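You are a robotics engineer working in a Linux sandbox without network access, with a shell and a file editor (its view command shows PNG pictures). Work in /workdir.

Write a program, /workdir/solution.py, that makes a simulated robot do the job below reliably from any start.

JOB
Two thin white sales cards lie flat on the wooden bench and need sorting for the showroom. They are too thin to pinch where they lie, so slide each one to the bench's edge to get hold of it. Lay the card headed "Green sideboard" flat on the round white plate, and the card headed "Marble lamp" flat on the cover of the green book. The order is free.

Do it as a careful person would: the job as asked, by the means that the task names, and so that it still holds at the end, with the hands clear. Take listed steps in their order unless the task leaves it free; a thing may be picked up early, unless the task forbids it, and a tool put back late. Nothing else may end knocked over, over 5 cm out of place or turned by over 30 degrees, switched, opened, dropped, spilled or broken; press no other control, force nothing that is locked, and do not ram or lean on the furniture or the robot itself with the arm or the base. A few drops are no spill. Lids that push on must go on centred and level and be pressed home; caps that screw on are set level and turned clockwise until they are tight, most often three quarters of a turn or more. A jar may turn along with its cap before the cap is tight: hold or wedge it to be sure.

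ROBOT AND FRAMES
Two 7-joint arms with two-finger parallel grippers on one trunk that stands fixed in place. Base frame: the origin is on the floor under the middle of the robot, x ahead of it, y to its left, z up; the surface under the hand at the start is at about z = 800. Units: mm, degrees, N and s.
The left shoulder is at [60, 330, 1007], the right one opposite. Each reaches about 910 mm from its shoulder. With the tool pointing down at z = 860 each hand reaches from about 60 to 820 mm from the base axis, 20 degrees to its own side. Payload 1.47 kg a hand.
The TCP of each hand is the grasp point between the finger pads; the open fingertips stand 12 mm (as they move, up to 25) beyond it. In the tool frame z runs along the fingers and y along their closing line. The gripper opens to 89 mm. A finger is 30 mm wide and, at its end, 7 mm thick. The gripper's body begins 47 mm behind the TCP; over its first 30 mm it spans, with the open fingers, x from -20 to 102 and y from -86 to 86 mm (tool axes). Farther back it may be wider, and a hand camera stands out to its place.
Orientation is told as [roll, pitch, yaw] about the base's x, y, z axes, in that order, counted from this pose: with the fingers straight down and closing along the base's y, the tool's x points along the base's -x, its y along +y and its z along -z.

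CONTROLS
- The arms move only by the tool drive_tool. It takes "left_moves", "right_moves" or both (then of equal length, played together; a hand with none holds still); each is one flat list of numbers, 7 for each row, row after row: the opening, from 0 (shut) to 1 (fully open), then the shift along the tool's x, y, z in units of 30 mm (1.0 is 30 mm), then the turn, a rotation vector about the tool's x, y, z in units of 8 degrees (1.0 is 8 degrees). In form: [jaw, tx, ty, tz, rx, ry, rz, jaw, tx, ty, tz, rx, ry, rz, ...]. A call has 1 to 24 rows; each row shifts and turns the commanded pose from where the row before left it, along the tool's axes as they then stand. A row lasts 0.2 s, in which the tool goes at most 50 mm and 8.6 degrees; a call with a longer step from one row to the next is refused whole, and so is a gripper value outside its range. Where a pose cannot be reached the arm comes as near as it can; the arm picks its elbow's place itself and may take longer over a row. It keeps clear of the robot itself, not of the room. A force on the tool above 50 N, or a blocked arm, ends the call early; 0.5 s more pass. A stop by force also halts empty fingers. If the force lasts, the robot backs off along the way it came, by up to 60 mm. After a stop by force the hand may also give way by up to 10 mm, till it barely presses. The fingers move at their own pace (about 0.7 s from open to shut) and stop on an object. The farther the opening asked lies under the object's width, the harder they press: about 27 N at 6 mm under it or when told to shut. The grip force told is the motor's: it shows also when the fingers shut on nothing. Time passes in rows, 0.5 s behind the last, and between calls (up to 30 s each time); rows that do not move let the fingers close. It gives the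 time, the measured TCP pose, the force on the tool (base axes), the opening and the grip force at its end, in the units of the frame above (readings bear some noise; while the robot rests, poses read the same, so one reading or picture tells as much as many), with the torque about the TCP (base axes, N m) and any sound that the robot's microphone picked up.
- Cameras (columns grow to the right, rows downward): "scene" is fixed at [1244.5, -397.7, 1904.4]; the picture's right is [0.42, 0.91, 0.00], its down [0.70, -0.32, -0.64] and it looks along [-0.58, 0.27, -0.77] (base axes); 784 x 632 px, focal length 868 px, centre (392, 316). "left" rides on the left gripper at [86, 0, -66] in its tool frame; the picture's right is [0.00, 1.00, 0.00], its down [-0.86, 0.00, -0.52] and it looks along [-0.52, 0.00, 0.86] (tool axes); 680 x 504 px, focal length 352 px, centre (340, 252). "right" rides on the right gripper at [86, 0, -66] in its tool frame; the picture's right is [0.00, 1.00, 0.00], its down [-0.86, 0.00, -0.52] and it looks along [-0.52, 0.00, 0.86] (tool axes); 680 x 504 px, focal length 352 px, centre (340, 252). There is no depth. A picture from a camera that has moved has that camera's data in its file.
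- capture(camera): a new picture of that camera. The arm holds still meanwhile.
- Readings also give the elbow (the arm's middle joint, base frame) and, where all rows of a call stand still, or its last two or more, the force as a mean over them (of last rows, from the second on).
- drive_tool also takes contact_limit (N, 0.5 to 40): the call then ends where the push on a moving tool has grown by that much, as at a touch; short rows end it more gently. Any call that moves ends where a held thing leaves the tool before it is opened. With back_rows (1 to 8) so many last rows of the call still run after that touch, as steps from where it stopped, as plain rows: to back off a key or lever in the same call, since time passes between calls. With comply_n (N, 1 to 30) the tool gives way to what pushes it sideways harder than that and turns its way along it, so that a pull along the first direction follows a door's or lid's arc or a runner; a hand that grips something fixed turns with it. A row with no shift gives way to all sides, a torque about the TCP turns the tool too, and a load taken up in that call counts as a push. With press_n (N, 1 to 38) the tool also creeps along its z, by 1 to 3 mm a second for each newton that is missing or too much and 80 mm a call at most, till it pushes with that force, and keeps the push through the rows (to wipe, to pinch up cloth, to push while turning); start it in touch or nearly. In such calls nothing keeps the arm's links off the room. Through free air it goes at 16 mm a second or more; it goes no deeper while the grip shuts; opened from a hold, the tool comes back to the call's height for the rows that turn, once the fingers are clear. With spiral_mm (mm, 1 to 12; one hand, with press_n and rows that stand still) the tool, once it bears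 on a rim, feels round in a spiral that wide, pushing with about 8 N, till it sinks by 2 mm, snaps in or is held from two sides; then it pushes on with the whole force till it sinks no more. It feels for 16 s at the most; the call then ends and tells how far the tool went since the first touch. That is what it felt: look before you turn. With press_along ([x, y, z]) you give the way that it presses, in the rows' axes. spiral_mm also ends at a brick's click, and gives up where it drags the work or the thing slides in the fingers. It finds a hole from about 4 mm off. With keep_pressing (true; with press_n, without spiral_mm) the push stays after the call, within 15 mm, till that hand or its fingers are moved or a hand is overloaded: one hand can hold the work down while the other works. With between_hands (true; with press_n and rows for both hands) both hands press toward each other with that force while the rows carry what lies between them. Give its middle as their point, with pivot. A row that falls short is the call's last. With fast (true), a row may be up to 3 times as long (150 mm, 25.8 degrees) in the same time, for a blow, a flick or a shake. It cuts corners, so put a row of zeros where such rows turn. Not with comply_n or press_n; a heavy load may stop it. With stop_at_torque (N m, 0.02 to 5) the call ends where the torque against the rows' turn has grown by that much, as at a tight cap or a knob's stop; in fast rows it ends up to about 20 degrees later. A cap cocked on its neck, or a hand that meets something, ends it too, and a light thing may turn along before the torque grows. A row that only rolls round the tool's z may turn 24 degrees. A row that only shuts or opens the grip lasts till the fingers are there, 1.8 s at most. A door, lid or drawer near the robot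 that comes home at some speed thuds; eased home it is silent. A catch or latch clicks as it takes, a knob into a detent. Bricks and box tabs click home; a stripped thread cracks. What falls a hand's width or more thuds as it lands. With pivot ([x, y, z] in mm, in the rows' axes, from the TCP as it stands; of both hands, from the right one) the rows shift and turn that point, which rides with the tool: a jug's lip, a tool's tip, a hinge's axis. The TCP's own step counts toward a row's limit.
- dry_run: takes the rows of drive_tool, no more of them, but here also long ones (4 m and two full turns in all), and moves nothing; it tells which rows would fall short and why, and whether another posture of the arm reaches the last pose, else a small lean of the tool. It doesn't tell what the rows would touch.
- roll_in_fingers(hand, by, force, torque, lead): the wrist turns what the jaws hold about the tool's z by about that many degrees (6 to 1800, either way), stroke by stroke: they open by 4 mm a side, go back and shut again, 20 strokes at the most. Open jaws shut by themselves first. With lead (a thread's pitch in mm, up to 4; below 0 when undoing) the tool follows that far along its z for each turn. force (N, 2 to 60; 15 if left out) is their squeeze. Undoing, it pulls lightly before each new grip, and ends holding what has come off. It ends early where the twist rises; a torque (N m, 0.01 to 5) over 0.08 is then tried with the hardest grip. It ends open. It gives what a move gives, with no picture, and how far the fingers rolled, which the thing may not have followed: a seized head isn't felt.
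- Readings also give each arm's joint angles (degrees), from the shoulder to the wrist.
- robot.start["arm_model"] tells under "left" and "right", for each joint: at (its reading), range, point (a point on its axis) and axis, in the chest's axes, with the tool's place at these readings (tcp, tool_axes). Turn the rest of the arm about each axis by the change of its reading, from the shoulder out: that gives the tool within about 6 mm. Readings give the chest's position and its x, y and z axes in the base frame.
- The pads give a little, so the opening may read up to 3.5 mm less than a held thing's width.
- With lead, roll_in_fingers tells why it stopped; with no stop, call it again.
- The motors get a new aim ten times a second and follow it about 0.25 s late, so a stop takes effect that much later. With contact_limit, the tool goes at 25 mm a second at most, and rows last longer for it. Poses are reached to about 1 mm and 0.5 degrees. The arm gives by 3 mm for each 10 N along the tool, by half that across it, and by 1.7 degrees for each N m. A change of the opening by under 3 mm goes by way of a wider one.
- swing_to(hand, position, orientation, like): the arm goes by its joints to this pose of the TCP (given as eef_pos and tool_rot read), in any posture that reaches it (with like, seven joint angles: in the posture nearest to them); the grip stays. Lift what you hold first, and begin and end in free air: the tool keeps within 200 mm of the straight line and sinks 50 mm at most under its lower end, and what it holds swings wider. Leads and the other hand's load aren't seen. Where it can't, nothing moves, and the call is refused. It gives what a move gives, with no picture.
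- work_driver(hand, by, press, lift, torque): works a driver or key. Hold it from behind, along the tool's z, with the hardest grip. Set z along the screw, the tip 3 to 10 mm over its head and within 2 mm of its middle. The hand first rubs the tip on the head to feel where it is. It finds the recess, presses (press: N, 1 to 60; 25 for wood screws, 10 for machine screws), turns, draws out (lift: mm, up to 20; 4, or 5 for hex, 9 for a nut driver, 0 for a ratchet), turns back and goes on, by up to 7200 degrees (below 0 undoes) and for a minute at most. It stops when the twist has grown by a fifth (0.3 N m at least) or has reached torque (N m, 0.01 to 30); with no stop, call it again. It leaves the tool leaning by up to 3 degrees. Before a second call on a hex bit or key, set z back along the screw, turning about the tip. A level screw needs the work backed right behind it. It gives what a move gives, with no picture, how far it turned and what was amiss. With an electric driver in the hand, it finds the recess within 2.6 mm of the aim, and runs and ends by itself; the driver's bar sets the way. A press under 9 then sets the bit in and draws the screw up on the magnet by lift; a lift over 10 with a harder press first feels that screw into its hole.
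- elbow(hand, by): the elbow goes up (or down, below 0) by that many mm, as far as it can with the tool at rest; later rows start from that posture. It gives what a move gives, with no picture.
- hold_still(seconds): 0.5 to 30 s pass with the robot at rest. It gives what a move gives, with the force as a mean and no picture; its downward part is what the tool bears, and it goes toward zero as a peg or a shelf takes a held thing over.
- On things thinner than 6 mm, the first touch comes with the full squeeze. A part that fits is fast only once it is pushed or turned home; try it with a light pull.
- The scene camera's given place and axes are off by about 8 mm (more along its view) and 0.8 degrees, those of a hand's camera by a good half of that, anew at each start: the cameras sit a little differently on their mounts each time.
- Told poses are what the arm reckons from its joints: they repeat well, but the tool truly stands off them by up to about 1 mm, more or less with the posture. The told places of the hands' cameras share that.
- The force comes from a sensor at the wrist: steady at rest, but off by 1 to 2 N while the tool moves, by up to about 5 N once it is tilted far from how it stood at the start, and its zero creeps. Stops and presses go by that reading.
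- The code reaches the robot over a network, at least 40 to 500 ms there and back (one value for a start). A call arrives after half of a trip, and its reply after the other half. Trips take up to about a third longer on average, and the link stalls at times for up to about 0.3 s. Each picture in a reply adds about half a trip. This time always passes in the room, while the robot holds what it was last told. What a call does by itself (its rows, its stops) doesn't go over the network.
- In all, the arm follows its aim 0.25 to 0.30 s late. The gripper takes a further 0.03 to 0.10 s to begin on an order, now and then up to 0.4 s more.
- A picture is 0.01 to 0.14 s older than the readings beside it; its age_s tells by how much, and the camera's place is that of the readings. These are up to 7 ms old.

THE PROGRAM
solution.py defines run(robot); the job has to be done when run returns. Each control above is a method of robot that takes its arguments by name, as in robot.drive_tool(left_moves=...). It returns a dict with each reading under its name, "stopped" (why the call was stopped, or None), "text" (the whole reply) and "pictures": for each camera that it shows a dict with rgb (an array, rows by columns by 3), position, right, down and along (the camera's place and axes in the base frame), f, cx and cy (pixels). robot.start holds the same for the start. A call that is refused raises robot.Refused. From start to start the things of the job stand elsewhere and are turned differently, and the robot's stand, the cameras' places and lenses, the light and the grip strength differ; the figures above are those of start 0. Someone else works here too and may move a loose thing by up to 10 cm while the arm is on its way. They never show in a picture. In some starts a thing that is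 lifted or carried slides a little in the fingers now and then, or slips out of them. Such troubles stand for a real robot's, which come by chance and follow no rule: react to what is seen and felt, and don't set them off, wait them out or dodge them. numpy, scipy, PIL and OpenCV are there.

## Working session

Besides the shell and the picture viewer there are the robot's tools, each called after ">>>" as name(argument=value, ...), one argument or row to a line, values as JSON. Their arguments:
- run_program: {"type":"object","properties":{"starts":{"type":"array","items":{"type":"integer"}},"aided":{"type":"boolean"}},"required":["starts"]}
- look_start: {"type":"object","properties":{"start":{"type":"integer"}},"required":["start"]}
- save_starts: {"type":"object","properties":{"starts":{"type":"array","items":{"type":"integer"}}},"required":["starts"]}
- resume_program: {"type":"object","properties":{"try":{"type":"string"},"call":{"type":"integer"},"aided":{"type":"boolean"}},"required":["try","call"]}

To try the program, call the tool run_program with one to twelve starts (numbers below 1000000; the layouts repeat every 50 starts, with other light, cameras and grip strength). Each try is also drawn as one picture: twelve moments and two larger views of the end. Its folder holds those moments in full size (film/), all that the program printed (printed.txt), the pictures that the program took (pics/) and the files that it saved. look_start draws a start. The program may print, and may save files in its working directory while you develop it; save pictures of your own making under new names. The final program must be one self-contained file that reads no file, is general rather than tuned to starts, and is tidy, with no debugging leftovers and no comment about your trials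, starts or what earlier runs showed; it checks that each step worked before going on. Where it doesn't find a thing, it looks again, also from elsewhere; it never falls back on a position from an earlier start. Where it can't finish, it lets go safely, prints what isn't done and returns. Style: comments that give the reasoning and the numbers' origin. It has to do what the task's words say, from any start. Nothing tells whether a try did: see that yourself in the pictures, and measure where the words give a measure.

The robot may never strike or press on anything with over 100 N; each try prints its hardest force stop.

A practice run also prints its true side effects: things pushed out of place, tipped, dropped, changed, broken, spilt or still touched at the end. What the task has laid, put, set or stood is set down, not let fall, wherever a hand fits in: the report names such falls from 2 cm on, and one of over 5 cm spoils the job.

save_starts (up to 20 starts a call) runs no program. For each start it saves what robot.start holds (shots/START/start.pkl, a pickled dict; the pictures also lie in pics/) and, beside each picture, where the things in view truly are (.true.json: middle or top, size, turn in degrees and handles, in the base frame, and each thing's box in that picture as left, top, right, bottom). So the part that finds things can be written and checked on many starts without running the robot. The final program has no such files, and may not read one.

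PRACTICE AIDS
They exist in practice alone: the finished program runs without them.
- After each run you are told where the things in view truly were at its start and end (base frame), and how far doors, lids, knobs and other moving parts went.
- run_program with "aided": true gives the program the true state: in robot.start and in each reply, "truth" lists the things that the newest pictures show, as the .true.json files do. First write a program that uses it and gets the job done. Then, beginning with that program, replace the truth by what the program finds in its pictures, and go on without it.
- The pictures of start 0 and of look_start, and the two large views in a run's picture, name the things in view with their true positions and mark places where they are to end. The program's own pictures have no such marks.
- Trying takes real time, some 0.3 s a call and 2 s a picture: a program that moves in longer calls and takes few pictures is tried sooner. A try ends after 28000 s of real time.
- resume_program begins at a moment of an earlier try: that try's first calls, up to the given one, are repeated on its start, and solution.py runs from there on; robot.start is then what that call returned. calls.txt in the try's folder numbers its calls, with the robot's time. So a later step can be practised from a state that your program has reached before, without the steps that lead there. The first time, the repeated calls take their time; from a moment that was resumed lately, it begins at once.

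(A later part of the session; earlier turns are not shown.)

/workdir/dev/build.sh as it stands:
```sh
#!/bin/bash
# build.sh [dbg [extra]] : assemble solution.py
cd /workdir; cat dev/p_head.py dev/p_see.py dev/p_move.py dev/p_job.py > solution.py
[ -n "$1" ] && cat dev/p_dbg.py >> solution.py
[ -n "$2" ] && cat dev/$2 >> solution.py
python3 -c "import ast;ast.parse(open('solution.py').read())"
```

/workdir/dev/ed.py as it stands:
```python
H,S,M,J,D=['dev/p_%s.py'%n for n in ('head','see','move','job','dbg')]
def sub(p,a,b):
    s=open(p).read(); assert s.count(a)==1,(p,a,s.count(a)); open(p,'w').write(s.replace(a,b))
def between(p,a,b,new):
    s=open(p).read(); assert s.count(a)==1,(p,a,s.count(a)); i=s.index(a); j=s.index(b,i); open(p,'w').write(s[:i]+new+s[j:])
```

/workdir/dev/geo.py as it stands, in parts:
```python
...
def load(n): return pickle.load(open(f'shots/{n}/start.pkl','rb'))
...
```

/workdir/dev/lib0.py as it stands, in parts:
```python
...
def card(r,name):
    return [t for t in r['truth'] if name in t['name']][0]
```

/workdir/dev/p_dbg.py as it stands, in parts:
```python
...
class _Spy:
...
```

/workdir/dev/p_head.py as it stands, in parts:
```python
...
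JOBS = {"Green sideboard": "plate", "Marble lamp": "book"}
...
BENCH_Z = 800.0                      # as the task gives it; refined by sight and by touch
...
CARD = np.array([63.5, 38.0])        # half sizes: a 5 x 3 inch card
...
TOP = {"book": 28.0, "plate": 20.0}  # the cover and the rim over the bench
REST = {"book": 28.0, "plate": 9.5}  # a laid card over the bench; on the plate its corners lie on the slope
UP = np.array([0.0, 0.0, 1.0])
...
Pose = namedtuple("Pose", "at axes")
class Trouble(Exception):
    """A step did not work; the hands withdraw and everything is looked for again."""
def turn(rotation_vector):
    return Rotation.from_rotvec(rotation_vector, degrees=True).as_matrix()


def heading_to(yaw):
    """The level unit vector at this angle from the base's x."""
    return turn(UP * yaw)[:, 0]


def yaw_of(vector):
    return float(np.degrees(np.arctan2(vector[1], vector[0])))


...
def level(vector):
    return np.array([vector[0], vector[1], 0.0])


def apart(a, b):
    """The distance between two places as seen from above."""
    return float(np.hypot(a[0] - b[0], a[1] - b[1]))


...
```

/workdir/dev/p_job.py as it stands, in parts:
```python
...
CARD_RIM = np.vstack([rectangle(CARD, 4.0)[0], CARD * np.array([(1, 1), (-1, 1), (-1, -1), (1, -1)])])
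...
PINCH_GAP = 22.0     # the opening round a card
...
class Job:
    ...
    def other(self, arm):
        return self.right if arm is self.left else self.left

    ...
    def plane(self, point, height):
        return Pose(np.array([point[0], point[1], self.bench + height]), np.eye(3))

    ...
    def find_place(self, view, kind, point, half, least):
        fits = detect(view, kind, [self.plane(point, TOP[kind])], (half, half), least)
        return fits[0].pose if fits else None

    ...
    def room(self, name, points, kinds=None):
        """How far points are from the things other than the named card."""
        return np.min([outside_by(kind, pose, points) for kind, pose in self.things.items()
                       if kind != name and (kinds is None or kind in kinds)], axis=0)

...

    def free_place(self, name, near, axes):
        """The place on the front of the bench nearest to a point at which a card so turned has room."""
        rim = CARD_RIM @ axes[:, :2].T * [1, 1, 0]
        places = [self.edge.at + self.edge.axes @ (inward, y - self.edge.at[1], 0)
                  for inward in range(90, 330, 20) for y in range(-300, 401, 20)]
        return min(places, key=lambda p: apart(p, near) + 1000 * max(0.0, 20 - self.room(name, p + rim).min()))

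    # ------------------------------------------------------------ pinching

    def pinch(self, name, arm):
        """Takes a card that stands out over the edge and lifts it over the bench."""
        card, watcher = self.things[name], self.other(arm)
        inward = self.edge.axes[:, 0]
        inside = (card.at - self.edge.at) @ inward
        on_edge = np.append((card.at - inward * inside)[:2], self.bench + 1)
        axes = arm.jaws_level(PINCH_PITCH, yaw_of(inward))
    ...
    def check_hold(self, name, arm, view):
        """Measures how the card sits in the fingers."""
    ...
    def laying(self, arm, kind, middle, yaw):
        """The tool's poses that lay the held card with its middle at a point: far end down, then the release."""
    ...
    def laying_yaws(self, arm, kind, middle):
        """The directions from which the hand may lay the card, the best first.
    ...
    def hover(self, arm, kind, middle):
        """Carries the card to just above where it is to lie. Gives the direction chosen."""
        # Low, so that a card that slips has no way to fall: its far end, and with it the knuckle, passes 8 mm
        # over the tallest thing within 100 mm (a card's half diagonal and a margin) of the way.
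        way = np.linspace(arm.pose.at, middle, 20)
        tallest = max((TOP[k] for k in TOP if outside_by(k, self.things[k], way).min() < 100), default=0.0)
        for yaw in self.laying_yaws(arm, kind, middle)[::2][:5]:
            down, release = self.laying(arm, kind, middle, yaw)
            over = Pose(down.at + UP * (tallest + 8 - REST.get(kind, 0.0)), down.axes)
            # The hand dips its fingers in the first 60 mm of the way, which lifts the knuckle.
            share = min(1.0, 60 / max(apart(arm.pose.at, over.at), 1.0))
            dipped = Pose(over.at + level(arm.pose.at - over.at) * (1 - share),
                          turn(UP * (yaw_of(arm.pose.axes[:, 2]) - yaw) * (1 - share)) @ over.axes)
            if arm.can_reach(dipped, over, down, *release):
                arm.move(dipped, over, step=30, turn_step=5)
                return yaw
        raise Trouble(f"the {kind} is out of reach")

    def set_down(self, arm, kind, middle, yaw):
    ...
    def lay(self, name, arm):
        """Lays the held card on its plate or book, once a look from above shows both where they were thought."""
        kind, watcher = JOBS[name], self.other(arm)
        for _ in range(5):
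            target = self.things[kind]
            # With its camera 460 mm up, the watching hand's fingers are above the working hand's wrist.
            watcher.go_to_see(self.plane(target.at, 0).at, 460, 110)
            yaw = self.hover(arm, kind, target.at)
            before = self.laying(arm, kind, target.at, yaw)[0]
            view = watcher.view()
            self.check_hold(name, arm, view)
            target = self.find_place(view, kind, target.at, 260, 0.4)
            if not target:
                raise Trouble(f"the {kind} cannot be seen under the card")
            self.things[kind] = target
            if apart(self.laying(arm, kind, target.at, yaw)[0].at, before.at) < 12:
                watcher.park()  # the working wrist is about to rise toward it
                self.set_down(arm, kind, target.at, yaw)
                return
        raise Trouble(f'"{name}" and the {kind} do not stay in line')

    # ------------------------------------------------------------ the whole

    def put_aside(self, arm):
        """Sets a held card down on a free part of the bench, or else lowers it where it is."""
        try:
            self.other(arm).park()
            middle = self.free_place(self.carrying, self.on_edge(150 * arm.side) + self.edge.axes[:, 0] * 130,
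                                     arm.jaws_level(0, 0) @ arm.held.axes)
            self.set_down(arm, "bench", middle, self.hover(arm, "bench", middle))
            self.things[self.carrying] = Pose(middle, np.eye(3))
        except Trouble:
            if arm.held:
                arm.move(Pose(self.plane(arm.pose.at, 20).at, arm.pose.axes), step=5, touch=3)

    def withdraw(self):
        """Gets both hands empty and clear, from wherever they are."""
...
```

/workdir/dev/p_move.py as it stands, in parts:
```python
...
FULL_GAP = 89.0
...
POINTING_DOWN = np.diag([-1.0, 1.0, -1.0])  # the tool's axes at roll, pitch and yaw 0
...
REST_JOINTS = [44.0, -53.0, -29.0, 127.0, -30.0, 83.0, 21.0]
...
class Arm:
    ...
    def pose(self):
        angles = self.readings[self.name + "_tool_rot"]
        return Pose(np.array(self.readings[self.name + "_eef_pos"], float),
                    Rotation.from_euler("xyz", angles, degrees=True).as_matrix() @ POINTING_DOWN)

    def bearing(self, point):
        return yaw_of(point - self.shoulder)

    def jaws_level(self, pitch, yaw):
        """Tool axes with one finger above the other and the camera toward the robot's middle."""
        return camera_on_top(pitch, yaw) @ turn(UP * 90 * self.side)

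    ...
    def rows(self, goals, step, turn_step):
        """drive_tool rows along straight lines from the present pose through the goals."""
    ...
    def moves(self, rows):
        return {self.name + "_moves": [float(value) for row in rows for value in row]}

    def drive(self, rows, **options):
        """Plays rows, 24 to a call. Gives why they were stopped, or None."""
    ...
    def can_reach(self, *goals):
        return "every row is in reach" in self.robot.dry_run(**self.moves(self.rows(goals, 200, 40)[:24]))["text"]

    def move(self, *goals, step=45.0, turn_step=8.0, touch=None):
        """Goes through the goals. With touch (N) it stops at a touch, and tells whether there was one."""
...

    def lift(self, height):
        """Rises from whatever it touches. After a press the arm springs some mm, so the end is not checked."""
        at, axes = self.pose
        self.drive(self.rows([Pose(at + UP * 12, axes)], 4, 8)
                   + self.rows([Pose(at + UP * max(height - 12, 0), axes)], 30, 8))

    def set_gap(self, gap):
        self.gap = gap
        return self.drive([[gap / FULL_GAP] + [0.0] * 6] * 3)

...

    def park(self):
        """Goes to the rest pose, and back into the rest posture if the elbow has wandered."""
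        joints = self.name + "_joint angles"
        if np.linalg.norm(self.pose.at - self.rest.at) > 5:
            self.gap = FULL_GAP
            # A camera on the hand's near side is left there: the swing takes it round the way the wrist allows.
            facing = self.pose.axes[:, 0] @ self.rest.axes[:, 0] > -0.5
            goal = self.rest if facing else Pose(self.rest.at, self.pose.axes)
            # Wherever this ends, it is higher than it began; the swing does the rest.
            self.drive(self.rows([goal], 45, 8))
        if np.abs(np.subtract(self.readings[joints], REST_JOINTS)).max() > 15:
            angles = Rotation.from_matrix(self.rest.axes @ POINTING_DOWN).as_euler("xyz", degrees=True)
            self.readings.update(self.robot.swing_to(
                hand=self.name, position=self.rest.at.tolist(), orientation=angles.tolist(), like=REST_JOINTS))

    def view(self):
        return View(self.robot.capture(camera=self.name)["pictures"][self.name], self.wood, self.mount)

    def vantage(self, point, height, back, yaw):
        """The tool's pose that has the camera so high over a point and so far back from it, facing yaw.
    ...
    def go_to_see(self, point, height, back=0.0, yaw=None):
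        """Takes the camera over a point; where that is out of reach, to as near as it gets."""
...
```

```bash
cd /workdir; for r in 032 033 034 035 036 037; do echo == $r; grep -v '^\s*$' runs/${r}_start52/printed.txt | cut -c1-260 | tail -22; done
```

```text
== 032
right_eef_pos [499.4, 269.8, 1153.6]
right_tool_rot [0.2, 43.2, -126.1]
right_wrist_force [-0.1, -0.4, -0.1]
right_wrist_torque [0.0, 0.0, 0.0]
right_width 88.7
right_gripper_force 0.0
right_joint angles [71.0, 26.1, -23.6, 73.0, 15.8, 40.0, -8.4]
right_elbow [135.8, -174.0, 1249.0]
chest position [0.0, -0.0, 1007.1]
chest axes [[1.0, 0.0, 0.0], [0.0, 1.0, 0.0], [0.0, 0.0, 1.0]]
taken 
taken
pose [ 499.4  269.8 1153.6] [[0.43, 0.81, 0.41], [0.59, -0.59, 0.55], [0.68, 0.0, -0.73]]
right hand would fall short: row 1, 2, 3, 4, 5, 6, 7, 8, 9, 10, 11, 12, 13, 14, 15 (row 1: the arm would meet the other arm; short by 44.0 mm and 4.0 degrees; another posture of the arm reaches the last pose)
    [1] t=372.8 drive r [499.5, 269.8, 1153.7] F=[-0.1, -0.3, -0.2] w=88.7 q=[71, 26, -24, 73, 16, 40, -8] el=[136, -174, 1249] 
    [2] t=373.8 drive r [499.5, 269.8, 1153.7] F=[-0.2, -0.5, -0.1] w=88.7 q=[71, 26, -24, 73, 16, 40, -8] el=[136, -174, 1249] 
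    [3] t=374.8 drive r [499.5, 269.8, 1153.7] F=[-0.2, -0.4, -0.1] w=88.7 q=[71, 26, -24, 73, 16, 40, -8] el=[136, -174, 1249] 
    [4] t=375.8 drive r [499.5, 269.8, 1153.7] F=[-0.3, -0.5, -0.2] w=88.7 q=[71, 26, -24, 73, 16, 40, -8] el=[136, -174, 1249] 
    [5] t=376.8 drive r [499.5, 269.8, 1153.7] F=[-0.2, -0.5, -0.1] w=88.7 q=[71, 26, -24, 73, 16, 40, -8] el=[136, -174, 1249] 
    [6] t=377.8 drive r [499.5, 269.8, 1153.7] F=[-0.2, -0.4, -0.1] w=88.7 q=[71, 26, -24, 73, 16, 40, -8] el=[136, -174, 1249] 
    [7] t=378.8 drive r [500.3, 269.2, 1153.6] F=[-0.1, -0.5, -0.1] w=88.7 q=[71, 26, -24, 73, 16, 40, -8] el=[136, -174, 1249] 
    [8] t=379.8 drive r [500.2, 269.2, 1153.5] F=[0.0, -0.3, -0.2] w=88.7 q=[71, 26, -24, 73, 16, 40, -8] el=[136, -174, 1249] 
== 033
> check_hold Green sideboard left 
= check_hold held [-2.3  0.  39.7] Green [615.9 426.6 859.9] err [-1.1  1.6 -0.1] yerr -0.7 tilt 28.1/28
    [184] t=346.7 drive r [390.3, -378.8, 1151.3] F=[-0.3, -0.1, -0.5] w=88.7 q=[48, -55, -30, 127, -33, 84, 23] el=[-65, -506, 1212] 
> set_down left plate  44.38897186154797
    [185] t=347.7 drive l [592.0, 402.5, 873.5] F=[-3.3, 1.9, 2.6] w=0.4 q=[118, -30, -109, 137, -117, 67, 43] el=[179, 448, 1253] 
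    [186] t=349.1 drive l [593.0, 401.1, 860.9] F=[-3.2, 2.2, 2.4] w=0.4 q=[121, -32, -112, 136, -119, 70, 45] el=[190, 453, 1245] 
    [187] t=350.7 drive l [593.0, 401.6, 860.8] F=[-3.3, 2.0, 2.5] w=22.0 q=[120, -32, -112, 136, -119, 70, 45] el=[189, 453, 1245] 
    [188] t=354.5 drive l [557.5, 367.8, 843.5] F=[-2.2, 0.7, 1.9] w=22.0 q=[111, -31, -102, 137, -101, 58, 33] el=[166, 463, 1252] 
    [189] t=356.6 drive l [543.4, 355.3, 923.2] F=[-2.2, 1.0, 1.6] w=22.0 q=[90, -28, -76, 139, -87, 59, 22] el=[110, 455, 1272] 
= set_down plate [610.1 422.6 820.2] err [-0.9  1.6  0.2]
> withdraw
    [190] t=359.1 drive l [391.3, 377.9, 1150.0] F=[-1.3, 0.0, 0.5] w=88.7 q=[62, -61, -33, 125, -42, 92, 32] el=[-27, 551, 1186] 
    [191] t=360.5 swing l [389.9, 379.4, 1150.2] F=[-1.4, -0.1, 0.4] w=88.7 q=[41, -52, -27, 127, -28, 82, 19] el=[-78, 480, 1224] 
> survey
    [193] t=362.4 drive l [491.2, 384.5, 1019.7] F=[-2.3, 0.5, 0.8] w=88.7 q=[43, -41, -46, 144, -41, 42, 22] el=[-35, 470, 1252] 
    [195] t=366.7 drive l [389.7, 379.8, 1149.7] F=[-1.4, 0.1, 0.0] w=88.7 q=[40, -52, -28, 128, -28, 81, 18] el=[-80, 481, 1222] 
    [197] t=370.4 drive r [545.7, -35.9, 1019.6] F=[-0.2, -0.1, -0.8] w=88.7 q=[61, 1, -25, 116, -26, 40, 53] el=[106, -294, 1299] 
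= survey Green [615.1 415.5 810.1] err [-1.9  0.5  0.1] yerr -0.7 tilt 3.7/3 | plate [609.4 421.  820.2] err [-1.6 -0.   0.2] | Marbl [627.7 -34.4 829.3] err [-0.3  1.6  1.3] yerr -0.3 tilt 2.3/0 | book [629.5 -32.3 823.8] err [-0.5  1.7 -4.2] yerr 0.0 tilt 0.
> withdraw
    [199] t=376.0 drive r [390.1, -379.6, 1151.4] F=[-0.4, -0.1, -0.7] w=88.7 q=[48, -55, -30, 127, -33, 85, 23] el=[-64, -507, 1211] 
"Green sideboard" lies on the plate.
"Marble lamp" lies on the book.
== 034
{'stopped': 'stopped (left hand): the force on the tool passed its limit at 50 N (the readings are from after the stop); the commanded pose is now the measured one', 'time_s': 397.3, 'left_eef_pos': [308.0, 106.3, 809.3], 'left_wrist_force': [-3.9, 1.7, 10.8],
== 035
{'stopped': None, 'time_s': 395.6, 'left_eef_pos': [320.1, 146.2, 846.0], 'left_wrist_force': [-3.6, 0.9, 0.9], 'left_joint angles': [175.4, 64.2, -85.7, 171.7, 66.9, 22.7, -58.2], 'left_elbow': [-200.0, 257.0, 1131.2], 'right_eef_pos': [390.5, -379.5, 1150.2]
== 036
{'stopped': None, 'time_s': 391.2, 'left_eef_pos': [320.1, 147.0, 833.9], 'left_wrist_force': [-3.2, 0.8, 0.6], 'left_joint angles': [175.3, 45.9, -99.1, 177.1, 15.0, 6.0, -21.7], 'left_elbow': [-140.0, 262.0, 1217.2], 'right_eef_pos': [390.7, -379.5, 1150.1],
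== 037
{'stopped': None, 'time_s': 380.3, 'left_eef_pos': [363.4, 152.4, 873.3], 'left_wrist_force': [-4.8, 2.5, 1.2], 'left_joint angles': [169.6, 42.1, -110.6, 167.9, -86.6, 21.6, 62.5], 'left_elbow': [-111.0, 249.0, 1237.2], 'right_eef_pos': [390.1, -379.8, 1150.3
```

```bash
cd /workdir; sed -n 183,215p runs/031_start52/calls.txt; cat dev/x_res.py; cat dev/x_probe.py | head -30
```

```text
183 356.6 s drive_tool
184 359.6 s drive_tool
185 359.9 s capture
186 360.8 s dry_run
187 361.1 s dry_run
188 364.3 s drive_tool
189 364.6 s dry_run
190 369.7 s drive_tool
191 369.9 s capture
192 372.2 s drive_tool
193 373.6 s drive_tool
194 376.2 s swing_to
195 376.5 s dry_run
196 379.9 s drive_tool
197 380.9 s drive_tool
198 382.7 s drive_tool
199 384.3 s drive_tool
200 389.6 s drive_tool
201 390.7 s drive_tool
202 392.3 s drive_tool
203 393.9 s drive_tool
204 395.4 s drive_tool
205 397.1 s swing_to
206 397.4 s dry_run
207 400.4 s drive_tool
208 400.7 s capture
209 409.4 s drive_tool
210 414.3 s swing_to
211 414.6 s dry_run
212 417.2 s drive_tool
213 417.5 s capture
214 430.6 s drive_tool
215 430.9 s dry_run


def run(robot):
    r=_Spy(robot)
    r.start=dict(robot.start); r.start['pictures']={c:{'rgb':np.random.randint(0,255,(20,20,3)).astype(np.uint8)} for c in ('left','right')}
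    job=Job(r)
    for a in (job.left,job.right):
        a.wood=np.array(_WOOD[a.name]); a.mount=np.array(_MOUNT[a.name]); job.calibrated.add(a)
    job.carrying=_CARRY
    if _PRE: _PRE(job,r)
    n=[0]; adv=job.advance
    class Enough(Exception): pass
    def advance(names):
        n[0]+=1
        if n[0]>_MAX: raise Enough
        adv([_CARRY] if _CARRY in names else names)
    job.advance=advance
    il=job.is_laid
    def is_laid(name):
        ok=il(name)
        if ok and name==_CARRY: print('Looking LAID'); raise Enough
        return ok
    job.is_laid=is_laid
    try: job.work()
    except Enough: pass
    finally: _pk.dump(_LOG,open('log.pkl','wb'))
    print('\n'.join([' '*100]*22))
def _off(along,across):
    def pre(job,r):
        arm=job.left
        r.capture(camera='left'); r.capture(camera='right')
        job.right.gap=FULL_GAP; job.right.go_to_see(np.array([755.,120,800]),460,110); r.capture(camera='right'); job.right.park()
        t=_T['sideboard sales card']; p=_T['side plate']
        job.things={'plate':Pose(np.array(p['centre'],float),np.eye(3)),'book':Pose(np.array([711.,-157,828]),np.eye(3))}
        at,axes=arm.pose; arm.gap=0.0
        n=arm.face_up(axes); x=heading_to(t['yaw']); x=x-UP*(x@n)/n[2]; x/=np.linalg.norm(x)
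        arm.held=Pose((np.array(t['centre'])-at)@axes,axes.T@np.column_stack([x,np.cross(n,x),n]))
        mid=job.things['plate'].at+turn(UP*t['yaw'])@np.array([along,across,0.])
        job.set_down(arm,'plate',mid,yaw_of(axes[:,2]))
        job.things[_CARRY]=Pose(mid,np.eye(3))
    return pre


def run(robot):
    s=robot.start
    for k in s:
        if k not in ('pictures','arm_model','truth','text'): print(k,s[k])
    print(s.get('text'))
    r=_Spy(robot)
    r.start=dict(robot.start); r.start['pictures']={c:{'rgb':np.random.randint(0,255,(20,20,3)).astype(np.uint8)} for c in ('left','right')}
    job=Job(r)
    robot.capture(camera='scene')
    a=job.right
    print('pose',a.pose.at,a.pose.axes.round(2).tolist())
    rows=a.rows([a.rest],45,8)
    print(robot.dry_run(**a.moves(rows))['text'])
    for i in range(0,len(rows),2):
        rep=r.drive_tool(**a.moves(rows[i:i+2]))
        if rep['stopped']: print(rep['text']); break
    robot.capture(camera='scene')
    print('\n'.join([' '*100]*22))
```

```bash
cd /workdir; python3 - <<'E'
exec(open('dev/ed.py').read())
between(M,'''    def lift(self, height):''','''    def set_gap''','''    def raise_elbow(self):
        """With the elbow at its highest, no joint is near an end of its range and the arm takes least room."""
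        self.readings.update(self.robot.elbow(hand=self.name, by=300))

    def lift(self, height):
        """Rises from whatever it touches. After a press the arm springs some mm, so the end is checked loosely."""
        at, axes = self.pose
        goal = Pose(at + UP * height, axes)
        self.drive(self.rows([Pose(at + UP * 12, axes)], 4, 8)
                   + self.rows([Pose(at + UP * max(height - 12, 0), axes)], 30, 8))
        if self.pose.at[2] < goal.at[2] - 12:
            self.raise_elbow()
            self.move(goal)

''')
between(M,'''    def park(self):''','''    def view(self):''','''    def park(self):
        """Goes to the rest pose, and back into the rest posture if the elbow has wandered."""
        if np.linalg.norm(self.pose.at - self.rest.at) > 5:
            self.gap = FULL_GAP
            # A camera on the hand's near side is left there: the swing takes it round the way the wrist allows.
            facing = self.pose.axes[:, 0] @ self.rest.axes[:, 0] > -0.5
            goal = self.rest if facing else Pose(self.rest.at, self.pose.axes)
            # It may fall short; the swing does the rest.
            self.drive(self.rows([goal], 45, 8))
        if np.abs(np.subtract(self.readings[self.name + "_joint angles"], REST_JOINTS)).max() > 15:
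            # A swing may sink by 50 mm and turn the gripper, which stands out 102 mm, toward the book.
            if self.pose.at[2] < BENCH_Z + TOP["book"] + 50 + 102:
                self.raise_elbow()
                self.move(Pose(np.append(self.pose.at[:2], self.rest.at[2] - 100), self.pose.axes))
            angles = Rotation.from_matrix(self.rest.axes @ POINTING_DOWN).as_euler("xyz", degrees=True)
            self.readings.update(self.robot.swing_to(
                hand=self.name, position=self.rest.at.tolist(), orientation=angles.tolist(), like=REST_JOINTS))

''')
E
cat > dev/x_probe.py <<'E'


def run(robot):
    s=robot.start
    print({k:s[k] for k in s if k in ('stopped','time_s') or k.endswith(('eef_pos','wrist_force','elbow','angles'))})
    r=_Spy(robot)
    r.start=dict(robot.start); r.start['pictures']={c:{'rgb':np.random.randint(0,255,(20,20,3)).astype(np.uint8)} for c in ('left','right')}
    job=Job(r)
    job.left.gap=PINCH_GAP
    try:
        job.withdraw()
    except (Trouble,robot.Refused) as e: print('TROUBLE',e)
    print('\n'.join([' '*100]*22))
E
dev/build.sh dbg x_probe.py
```

```text
(no output)
```

>>> resume_program(
  try="031_start52",
  call=202,
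)

```text
start 52: the program ran to its end; ended at 399 s after 4 calls; force stops 0; side effects: none; picture: runs/038_start52/film.png
truly, at the start (base frame, mm): sideboard sales card middle [347.0, 320.0, 800.0], turned 57.0 degrees; side plate middle [611.0, 421.0, 810.0], turned 112.0 degrees; lamp sales card middle [420.0, -110.0, 800.0], turned -115.0 degrees; dark linen book middle [630.0, -34.0, 814.0], turned 175.0 degrees; left cabinet door middle [806.0, 165.0, 1000.0], turned to 0.0 degrees (shut 0.0, open 100.0); right cabinet door middle [806.0, -65.0, 1000.0], turned to 0.0 degrees (shut 0.0, open 100.0); ink pad lid middle [799.0, 460.0, 814.0], turned to -0.0 degrees (shut 0.0, open 175.0); ink pad middle [800.0, 460.0, 806.0], turned -90.0 degrees; rubber stamp middle [740.0, 605.0, 839.0], turned -90.0 degrees
truly, at the end (base frame, mm): sideboard sales card middle [400.0, 152.0, 800.0], turned 72.0 degrees; side plate middle [611.0, 421.0, 810.0], turned 112.0 degrees; lamp sales card middle [628.0, -37.0, 828.0], turned -155.0 degrees; dark linen book middle [630.0, -34.0, 814.0], turned 175.0 degrees; kitchen scale tare button middle [579.0, -415.0, 819.0], slid to -0.0 (shut 0.0, open 2.0); glass candle holder middle [610.0, -540.0, 865.0], turned -90.0 degrees; kitchen scale middle [665.0, -360.0, 809.0], turned -90.0 degrees
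truly, parts that move: left cabinet door turns from 0 (shut) to 100 (open) degrees: 0 at the start, 0 to 0 on the way, 0 at the end; right cabinet door turns from 0 (shut) to 100 (open) degrees: 0 at the start, 0 to 0 on the way, 0 at the end; ink pad lid turns from 0 (shut) to 175 (open) degrees: -0 at the start, -0 to -0 on the way, -0 at the end; kitchen scale tare button slides from 0 (shut) to 2 (open) mm: -0 at the start, -0 to -0 on the way, -0 at the end
142.9, 843.6] F=[-3.3, 1.1, 1.0] w=22.0 q=[176, 59, -86, 172, 61, 18, -54] el=[-188, 258, 1155] 
    [4] t=398.6 drive l [319.4, 142.0, 845.6] F=[-3.6, 1.3, 1.2] w=22.0 q=[175, 63, -86, 172, 66, 22, -58] el=[-198, 257, 1135] 
TROUBLE the left arm fell short of [317. 144. 930.]
```

```bash
cd /workdir; grep -v '^\s*$' runs/038_start52/printed.txt | cut -c1-400
```

```text
{'stopped': None, 'time_s': 392.9, 'left_eef_pos': [316.5, 146.5, 838.2], 'left_wrist_force': [-3.3, 0.9, 1.0], 'left_joint angles': [175.3, 59.8, -84.1, 172.6, 62.8, 18.1, -53.8], 'left_elbow': [-191.0, 257.0, 1150.2], 'right_eef_pos': [390.7, -379.5, 1150.2], 'right_wrist_force': [-0.2, -0.2, -0.3], 'right_joint angles': [40.9, -51.9, -27.7, 127.1, -28.1, 81.7, 18.5], 'right_elbow': [-77.2, -480
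> withdraw
    [1] t=394.8 drive l [316.6, 144.4, 838.7] F=[-3.4, 1.1, 0.8] w=22.0 q=[175, 61, -84, 172, 66, 20, -56] el=[-194, 256, 1143] 
    [2] t=396.3 drive l [318.6, 142.9, 844.1] F=[-3.8, 1.0, 0.9] w=22.0 q=[175, 64, -85, 171, 67, 23, -58] el=[-201, 256, 1130] 
    [3] t=397.5 elbow l [318.5, 142.9, 843.6] F=[-3.3, 1.1, 1.0] w=22.0 q=[176, 59, -86, 172, 61, 18, -54] el=[-188, 258, 1155] 
    [4] t=398.6 drive l [319.4, 142.0, 845.6] F=[-3.6, 1.3, 1.2] w=22.0 q=[175, 63, -86, 172, 66, 22, -58] el=[-198, 257, 1135] 
TROUBLE the left arm fell short of [317. 144. 930.]
```

```bash
cd /workdir; cat > dev/x_probe.py <<'E'


def run(robot):
    s=robot.start
    r=_Spy(robot)
    r.start=dict(robot.start); r.start['pictures']={c:{'rgb':np.random.randint(0,255,(20,20,3)).astype(np.uint8)} for c in ('left','right')}
    job=Job(r); a=job.left; a.gap=PINCH_GAP
    at,axes=a.pose
    print(at,axes.round(2).tolist())
    away=heading_to(a.bearing(at))
    for name,g in (('up',Pose(at+UP*90,axes)),('away45',Pose(at+UP*90+away*90,axes)),('away',Pose(at+UP*90+away*180,axes)),
         ('flat',Pose(at+UP*90,a.jaws_level(20,yaw_of(axes[:,2])))),('steep',Pose(at+UP*90,a.jaws_level(80,yaw_of(axes[:,2])))),
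         ('steep away',Pose(at+UP*90+away*60,a.jaws_level(80,yaw_of(axes[:,2])))),
         ('side',Pose(at+UP*90+heading_to(-90)*90,axes)),('x',Pose(at+UP*90+heading_to(0)*90,axes))):
        print(name, robot.dry_run(**a.moves(a.rows([g],20,8)))['text'][:300])
    print('\n'.join([' '*100]*22))
E
dev/build.sh dbg x_probe.py
```

```text
(no output)
```

>>> resume_program(
  try="031_start52",
  call=202,
)

```text
start 52: the program ran to its end; ended at 395 s after 8 calls; force stops 0; side effects: none; picture: runs/039_start52/film.png
truly, at the start (base frame, mm): sideboard sales card middle [347.0, 320.0, 800.0], turned 57.0 degrees; side plate middle [611.0, 421.0, 810.0], turned 112.0 degrees; lamp sales card middle [420.0, -110.0, 800.0], turned -115.0 degrees; dark linen book middle [630.0, -34.0, 814.0], turned 175.0 degrees; left cabinet door middle [806.0, 165.0, 1000.0], turned to 0.0 degrees (shut 0.0, open 100.0); right cabinet door middle [806.0, -65.0, 1000.0], turned to 0.0 degrees (shut 0.0, open 100.0); ink pad lid middle [799.0, 460.0, 814.0], turned to -0.0 degrees (shut 0.0, open 175.0); ink pad middle [800.0, 460.0, 806.0], turned -90.0 degrees; rubber stamp middle [740.0, 605.0, 839.0], turned -90.0 degrees
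truly, at the end (base frame, mm): sideboard sales card middle [400.0, 152.0, 800.0], turned 72.0 degrees; side plate middle [611.0, 421.0, 810.0], turned 112.0 degrees; lamp sales card middle [628.0, -37.0, 828.0], turned -155.0 degrees; dark linen book middle [630.0, -34.0, 814.0], turned 175.0 degrees; kitchen scale tare button middle [579.0, -415.0, 819.0], slid to -0.0 (shut 0.0, open 2.0); glass candle holder middle [610.0, -540.0, 865.0], turned -90.0 degrees; kitchen scale middle [665.0, -360.0, 809.0], turned -90.0 degrees
truly, parts that move: left cabinet door turns from 0 (shut) to 100 (open) degrees: 0 at the start, 0 to 0 on the way, 0 at the end; right cabinet door turns from 0 (shut) to 100 (open) degrees: 0 at the start, 0 to 0 on the way, 0 at the end; ink pad lid turns from 0 (shut) to 175 (open) degrees: -0 at the start, -0 to -0 on the way, -0 at the end; kitchen scale tare button slides from 0 (shut) to 2 (open) mm: -0 at the start, -0 to -0 on the way, -0 at the end
r posture of the arm reaches the last pose)
steep away every row is in reach
side left hand would fall short: row 1, 2 (row 1: joint 1 at its end (1 is at the shoulder); short by 14.0 mm and 0.0 degrees; another posture of the arm reaches the last pose)
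x every row is in reach
```

```bash
cd /workdir; grep -v '^\s*$' runs/039_start52/printed.txt | cut -c1-400
```

```text
[316.5 146.5 838.2] [[0.14, -0.71, 0.69], [-0.99, -0.1, 0.1], [-0.0, -0.69, -0.72]]
up left hand would fall short: row 1, 2, 3, 4, 5 (row 1: joint 1 at its end (1 is at the shoulder); short by 17.0 mm and 0.0 degrees; another posture of the arm reaches the last pose)
away45 every row is in reach
away every row is in reach
flat left hand would fall short: row 1, 2, 3, 4, 5 (row 1: joint 1 at its end (1 is at the shoulder); short by 17.0 mm and 5.0 degrees; another posture of the arm reaches the last pose)
steep left hand would fall short: row 1 (row 1: joint 1 at its end (1 is at the shoulder); short by 16.0 mm and 6.0 degrees; another posture of the arm reaches the last pose)
steep away every row is in reach
side left hand would fall short: row 1, 2 (row 1: joint 1 at its end (1 is at the shoulder); short by 14.0 mm and 0.0 degrees; another posture of the arm reaches the last pose)
x every row is in reach
```

```bash
cd /workdir; python3 - <<'E'
exec(open('dev/ed.py').read())
between(M,'''    def raise_elbow(self):''','''    def set_gap''','''    def lift(self, height):
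        """Rises from whatever it touches. After a press the arm springs some mm, so the end is checked loosely."""
        at, axes = self.pose
        self.drive(self.rows([Pose(at + UP * 12, axes)], 4, 8)
                   + self.rows([Pose(at + UP * max(height - 12, 0), axes)], 30, 8))
        missing = at[2] + height - self.pose.at[2]
        if missing > 12:
            # Too folded or too stretched to go straight up, the arm rises on a slant toward the middle of its reach.
            slant = heading_to(self.bearing(at)) * np.sign(550 - apart(at, self.shoulder))
            self.move(Pose(self.pose.at + (UP + slant) * missing, axes), step=20)

''')
sub(M,'''            if self.pose.at[2] < BENCH_Z + TOP["book"] + 50 + 102:
                self.raise_elbow()
                self.move(Pose(np.append(self.pose.at[:2], self.rest.at[2] - 100), self.pose.axes))
''','''            too_low = BENCH_Z + TOP["book"] + 50 + 102 - self.pose.at[2]
            if too_low > 0:
                self.lift(too_low + 30)
''')
# hover: outward turn first
sub(J,'''            # The hand dips its fingers in the first 60 mm of the way, which lifts the knuckle.
            share = min(1.0, 60 / max(apart(arm.pose.at, over.at), 1.0))
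            dipped = Pose(over.at + level(arm.pose.at - over.at) * (1 - share),
                          turn(UP * (yaw_of(arm.pose.axes[:, 2]) - yaw) * (1 - share)) @ over.axes)
''','''            # The hand dips its fingers in the first 60 mm of the way, which lifts the knuckle. It turns outward
            # then and inward only afterwards, which keeps the wrist away from its own shoulder.
            share = min(1.0, 60 / max(apart(arm.pose.at, over.at), 1.0))
            outward = max(yaw, yaw_of(arm.pose.axes[:, 2]), key=lambda angle: arm.side * angle)
            dipped = Pose(over.at + level(arm.pose.at - over.at) * (1 - share), turn(UP * (outward - yaw)) @ over.axes)
''')
between(J,'''        kind, watcher = JOBS[name], self.other(arm)
        for _ in range(5):''','''        raise Trouble(f'"{name}" and the {kind} do not stay''','''        kind, watcher = JOBS[name], self.other(arm)
        for _ in range(5):
            # The arms take turns: the watching one leaves by the way it came before the working one moves again.
            watcher.park()
            target = self.things[kind]
            yaw = self.hover(arm, kind, target.at)
            before = self.laying(arm, kind, target.at, yaw)[0]
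            # With its camera 460 mm up, the watching hand's fingers are above the working hand's wrist.
            watcher.go_to_see(self.plane(target.at, 0).at, 460, 110)
            view = watcher.view()
            self.check_hold(name, arm, view)
            target = self.find_place(view, kind, target.at, 260, 0.4)
            if not target:
                raise Trouble(f"the {kind} cannot be seen under the card")
            self.things[kind] = target
            if apart(self.laying(arm, kind, target.at, yaw)[0].at, before.at) < 12:
                watcher.park()
                self.set_down(arm, kind, target.at, yaw)
                return
''')
E
grep -n "free_place" dev/p_job.py
```

```text
325:    def free_place(self, name, near, axes):
513:            middle = self.free_place(self.carrying, self.on_edge(150 * arm.side) + self.edge.axes[:, 0] * 130,
554:            way = outward if on_rim else heading_to(yaw_of(self.free_place(name, card.at, card.axes) - card.at))
```

```bash
cd /workdir; python3 - <<'E'
exec(open('dev/ed.py').read())
between(J,'''        for yaw in self.laying_yaws(arm, kind, middle)[::2][:5]:''','''        raise Trouble(f"the {kind} is out of reach")''','''        now = yaw_of(arm.pose.axes[:, 2])
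        for yaw in self.laying_yaws(arm, kind, middle)[::2][:5]:
            down, release = self.laying(arm, kind, middle, yaw)
            over = Pose(down.at + UP * (tallest + 8 - REST.get(kind, 0.0)), down.axes)
            # The hand dips its fingers in the first 60 mm of the way, which lifts the knuckle. If it can, it turns
            # outward then, and inward only afterwards: that keeps the wrist away from its own shoulder.
            rest_of_way = max(0.0, 1 - 60 / max(apart(arm.pose.at, over.at), 1.0))
            for early in sorted((yaw, now), key=lambda angle: -arm.side * angle):
                dipped = Pose(over.at + level(arm.pose.at - over.at) * rest_of_way,
                              turn(UP * (early - yaw)) @ over.axes)
                if arm.can_reach(dipped, over, down, *release):
                    arm.move(dipped, over, step=30, turn_step=5)
                    return yaw
''')
between(J,'''    def free_place(self, name, near, axes):''','''    # ------------------------------------------------------------ pinching''','''    def free_places(self, name, near, axes):
        """Places on the front of the bench: those with room for a card so turned first, the nearest first."""
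        rim = CARD_RIM @ axes[:, :2].T * [1, 1, 0]
        places = [self.edge.at + self.edge.axes @ (inward, y - self.edge.at[1], 0)
                  for inward in range(90, 330, 20) for y in range(-300, 401, 20)]
        return sorted(places, key=lambda p: apart(p, near) + 1000 * max(0.0, 20 - self.room(name, p + rim).min()))

''')
between(J,'''            middle = self.free_place(self.carrying,''','''            self.set_down(arm, "bench"''','''            places = self.free_places(self.carrying, arm.pose.at, arm.pose.axes @ arm.held.axes)
            # Nearer to the shoulder the arm would fold to the ends of its joints; farther it would stretch.
            middle = next(point for point in places if 480 < apart(point, arm.shoulder) < 750)
''')
sub(J,'''heading_to(yaw_of(self.free_place(name, card.at, card.axes) - card.at))''','''heading_to(yaw_of(self.free_places(name, card.at, card.axes)[0] - card.at))''')
E
sed -n '/def put_aside/,/def set_right/p' dev/p_job.py; awk 'length>120{print FILENAME": "FNR}' dev/p_*.py
```

```text
    def put_aside(self, arm):
        """Sets a held card down on a free part of the bench, or else lowers it where it is."""
        try:
            self.other(arm).park()
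            places = self.free_places(self.carrying, arm.pose.at, arm.pose.axes @ arm.held.axes)
            # Nearer to the shoulder the arm would fold to the ends of its joints; farther it would stretch.
            middle = next(point for point in places if 480 < apart(point, arm.shoulder) < 750)
            self.set_down(arm, "bench", middle, self.hover(arm, "bench", middle))
            self.things[self.carrying] = Pose(middle, np.eye(3))
        except Trouble:
            if arm.held:
                arm.move(Pose(self.plane(arm.pose.at, 20).at, arm.pose.axes), step=5, touch=3)

    def withdraw(self):
        """Gets both hands empty and clear, from wherever they are."""
        for arm in sorted((self.left, self.right), key=lambda a: a.pose.at[2]):
            if arm.held and arm.pose.at[2] > self.bench + 15:
                self.put_aside(arm)
            at, axes = arm.pose
            if at[2] < self.bench + 120:
                if abs(axes[2, 2]) < 0.8:
                    # A card may be between the fingers or rest on the lower one: draw back before rising.
                    arm.held, arm.gap = None, PINCH_GAP
                    arm.drive(arm.rows([Pose(at - axes[:, 2] * 5, axes)], 2, 8)
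                              + arm.rows([Pose(at - axes[:, 2] * 45, axes)], 10, 8))
                arm.lift(self.bench + 130 - arm.pose.at[2])
        for arm in sorted((self.left, self.right), key=lambda a: -a.pose.at[2]):
            arm.park()

    def set_right(self, name):
dev/p_dbg.py: 6
dev/p_dbg.py: 16
dev/p_dbg.py: 21
dev/p_dbg.py: 28
dev/p_dbg.py: 39
dev/p_dbg.py: 42
```

```bash
cd /workdir; python3 - <<'E'
import json,glob,numpy as np
for s in range(20):
    fs=glob.glob(f'shots/{s}/pics/*scene*.true.json')
    t=json.load(open(fs[0]))
    t=t if isinstance(t,list) else t.get('things',t)
    door=[x for x in t if 'door' in x['name']]
    edge=door[0]['centre'][0]-536 if door else None
    out=[]
    for x in t:
        if 'door' in x['name'] or 'lid' in x['name'] or 'button' in x['name']: continue
        c=x['centre']
        out.append(f"{x['name'][:12]}({c[0]-(edge or 0):.0f},{c[1]:.0f})"+('' if 'card' in x['name'] or 'plate' in x['name'] or 'linen' in x['name'] else str([int(v) for v in x['size'][:3]])))
    print(s,edge,' '.join(out))
E
```

```text
0 None sideboard sa(428,55) side plate(746,170) lamp sales c(438,-356) dark linen b(651,-112)
1 320.0 sideboard sa(55,145) side plate(295,140) lamp sales c(76,-95) dark linen b(319,-156)Traceback (most recent call last):
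  File "<stdin>", line 12, in <module>
KeyError: 'size'
```

```bash
cd /workdir; python3 - <<'E'
import json,glob,numpy as np
for s in range(20):
    fs=glob.glob(f'shots/{s}/pics/*.true.json')
    T={}
    for f in fs:
        t=json.load(open(f))
        t=t if isinstance(t,list) else t.get('things',t)
        for x in t: T[x['name']]=x
    if s==2: print(T)
    t=list(T.values())
    door=[x for x in t if 'door' in x['name']]
    edge=door[0]['centre'][0]-536 if door else None
    out=[]
    for x in t:
        if 'door' in x['name'] or 'lid' in x['name'] or 'button' in x['name']: continue
        c=x['centre']
        out.append(f"{x['name'][:12]}({c[0]-(edge or 0):.0f},{c[1]:.0f})")
    print(s,edge,' '.join(out))
E
```

```text
0 None sideboard sa(428,55) side plate(746,170) lamp sales c(438,-356) dark linen b(651,-112)
1 320.0 sideboard sa(55,145) side plate(295,140) lamp sales c(76,-95) dark linen b(319,-156)
{'sideboard sales card': {'name': 'sideboard sales card', 'centre': [347.0, 320.0, 800.0], 'size': [127.0, 76.0, 0.0], 'yaw': 57.0, 'tilt': 0, 'foot_top_z': [800.0, 800.0], 'box': [77, 0, 267, 109]}, 'side plate': {'name': 'side plate', 'centre': [611.0, 421.0, 810.0], 'size': [200.0, 197.0, 20.0], 'yaw': 112.0, 'tilt': 0, 'foot_top_z': [800.0, 820.0], 'box': [221, 220, 400, 362]}, 'lamp sales card': {'name': 'lamp sales card', 'centre': [420.0, -110.0, 800.0], 'size': [127.0, 76.0, 0.0], 'yaw': -115.0, 'tilt': 0, 'foot_top_z': [800.0, 800.0]}, 'dark linen book': {'name': 'dark linen book', 'centre': [630.0, -34.0, 814.0], 'size': [200.0, 140.0, 28.0], 'yaw': 175.0, 'tilt': 0, 'foot_top_z': [800.0, 828.0], 'box': [0, 318, 23, 378]}, 'right cabinet door': {'name': 'right cabinet door', 'centre': [806.0, -65.0, 1000.0], 'handles': [[777.0, 15.0, 1010.0]], 'moves':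 'turns', 'axis': [0.0, 0.0, 1.0], 'pivot': [814.0, -182.0, 0.0], 'now': 0.0, 'shut_open': [0.0, 100.0], 'box': [0, 404, 48, 466]}, 'left cabinet door': {'name': 'left cabinet door', 'centre': [806.0, 165.0, 1000.0], 'handles': [[777.0, 85.0, 1010.0]], 'moves': 'turns', 'axis': [0.0, 0.0, -1.0], 'pivot': [814.0, 282.0, 0.0], 'now': 0.0, 'shut_open': [0.0, 100.0], 'box': [0, 405, 215, 504]}, 'kitchen scale': {'name': 'kitchen scale', 'centre': [665.0, -360.0, 809.0], 'size': [170.0, 220.0, 18.0], 'yaw': -90.0, 'tilt': 0, 'foot_top_z': [800.0, 818.0]}, 'rubber stamp': {'name': 'rubber stamp', 'centre': [740.0, 605.0, 839.0], 'size': [62.0, 32.0, 79.0], 'yaw': -90.0, 'tilt': 0, 'foot_top_z': [800.0, 879.0], 'box': [427, 359, 478, 423]}, 'waxing sponge': {'name': 'waxing sponge', 'centre': [595.0, 740.0, 816.0], 'corners': [[643.0, 766.0, 818.0], [553.0, 774.0, 818.0], [547.0, 714.0, 818.0], [637.0, 706.0, 818.0]], 'top_z': 832.0, 'box': [546, 242, 659, 332]}, 'kitchen scale tare button': {'name': 'kitchen scale tare button', 'centre': [579.0, -415.0, 819.0], 'handles': [[579.0, -415.0, 821.0]], 'moves': 'slides', 'axis': [0.0, 0.0, -1.0], 'now': -0.0, 'shut_open': [0.0, 2.0]}, 'ink pad lid': {'name': 'ink pad lid', 'centre': [799.0, 460.0, 814.0], 'moves': 'turns', 'axis': [0.0, 1.0, 0.0], 'pivot': [835.0, 460.0, 807.0], 'now': -0.0, 'shut_open': [0.0, 175.0], 'box': [305, 383, 383, 418]}, 'ink pad': {'name': 'ink pad', 'centre': [800.0, 460.0, 806.0], 'size': [106.0, 68.0, 13.0], 'yaw': -90.0, 'tilt': 0, 'foot_top_z': [800.0, 813.0], 'box': [305, 379, 382, 383]}}
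2 270.0 sideboard sa(77,320) side plate(341,421) lamp sales c(150,-110) dark linen b(360,-34) kitchen scal(395,-360) rubber stamp(470,605) waxing spong(325,740) ink pad(530,460)
3 320.0 sideboard sa(78,193) side plate(311,327) lamp sales c(96,-219) dark linen b(332,53)
4 270.0 sideboard sa(98,138) side plate(374,169) lamp sales c(114,-127) dark linen b(313,-104) kitchen scal(395,-410)
5 320.0 sideboard sa(83,69) side plate(305,224) lamp sales c(131,-191) dark linen b(332,-150)
6 320.0 sideboard sa(60,295) side plate(330,262) lamp sales c(154,-232) dark linen b(368,-116)
7 370.0 sideboard sa(84,100) side plate(370,143) lamp sales c(162,-183) dark linen b(361,-152) kitchen scal(395,-460)
8 270.0 sideboard sa(65,0) side plate(398,194) lamp sales c(156,-216) dark linen b(356,-88) kitchen scal(395,-360) glass candle(340,-540) ink pad(479,414)
9 270.0 sideboard sa(63,215) side plate(289,288) lamp sales c(137,-122) dark linen b(348,-38)
10 None sideboard sa(506,222) side plate(756,120) lamp sales c(505,-125) dark linen b(711,-157)
11 None sideboard sa(421,156) side plate(649,219) lamp sales c(453,-192) dark linen b(709,-187)
12 270.0 sideboard sa(147,115) side plate(402,338) lamp sales c(200,-16) dark linen b(388,-62) kitchen scal(395,-360)
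13 None sideboard sa(432,109) side plate(642,320) lamp sales c(450,-140) dark linen b(693,-33)
14 320.0 sideboard sa(157,75) side plate(253,301) lamp sales c(133,-200) dark linen b(275,-128) kitchen scal(395,-360)
15 320.0 sideboard sa(205,115) side plate(406,224) lamp sales c(137,-140) dark linen b(356,-191)
16 320.0 sideboard sa(77,174) side plate(396,196) lamp sales c(35,-160) dark linen b(251,-76) kitchen scal(395,-410)
17 320.0 sideboard sa(96,231) side plate(315,234) lamp sales c(59,-197) dark linen b(285,-98) kitchen scal(395,-360)
18 270.0 sideboard sa(190,153) side plate(421,88) lamp sales c(51,-186) dark linen b(301,-227) ink pad(479,304)
19 270.0 sideboard sa(248,350) side plate(442,200) lamp sales c(158,140) dark linen b(366,-80)
```

```bash
cd /workdir; python3 - <<'E'
exec(open('dev/ed.py').read())
between(J,'''    def free_places(self, name, near, axes):''','''    # ------------------------------------------------------------ pinching''','''    def free_places(self, name, near):
        """Places on the front of the bench: those with 20 mm to spare round a card first, the nearest first."""
        places = [self.edge.at + self.edge.axes @ (inward, y - self.edge.at[1], 0)
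                  for inward in range(90, 231, 20) for y in range(-300, 401, 20)]
        needed = np.linalg.norm(CARD) + 20
        return sorted(places, key=lambda p: apart(p, near) + 1000 * max(0.0, needed - self.room(name, p)))

''')
sub(J,'''self.free_places(self.carrying, arm.pose.at, arm.pose.axes @ arm.held.axes)''','''self.free_places(self.carrying, arm.pose.at)''')
sub(J,'''self.free_places(name, card.at, card.axes)[0]''','''self.free_places(name, card.at)[0]''')
sub(J,'''        except Trouble:
            if arm.held:''','''        except (Trouble, self.robot.Refused):
            if arm.held:''')
E
dev/build.sh dbg
```

```text
(no output)
```

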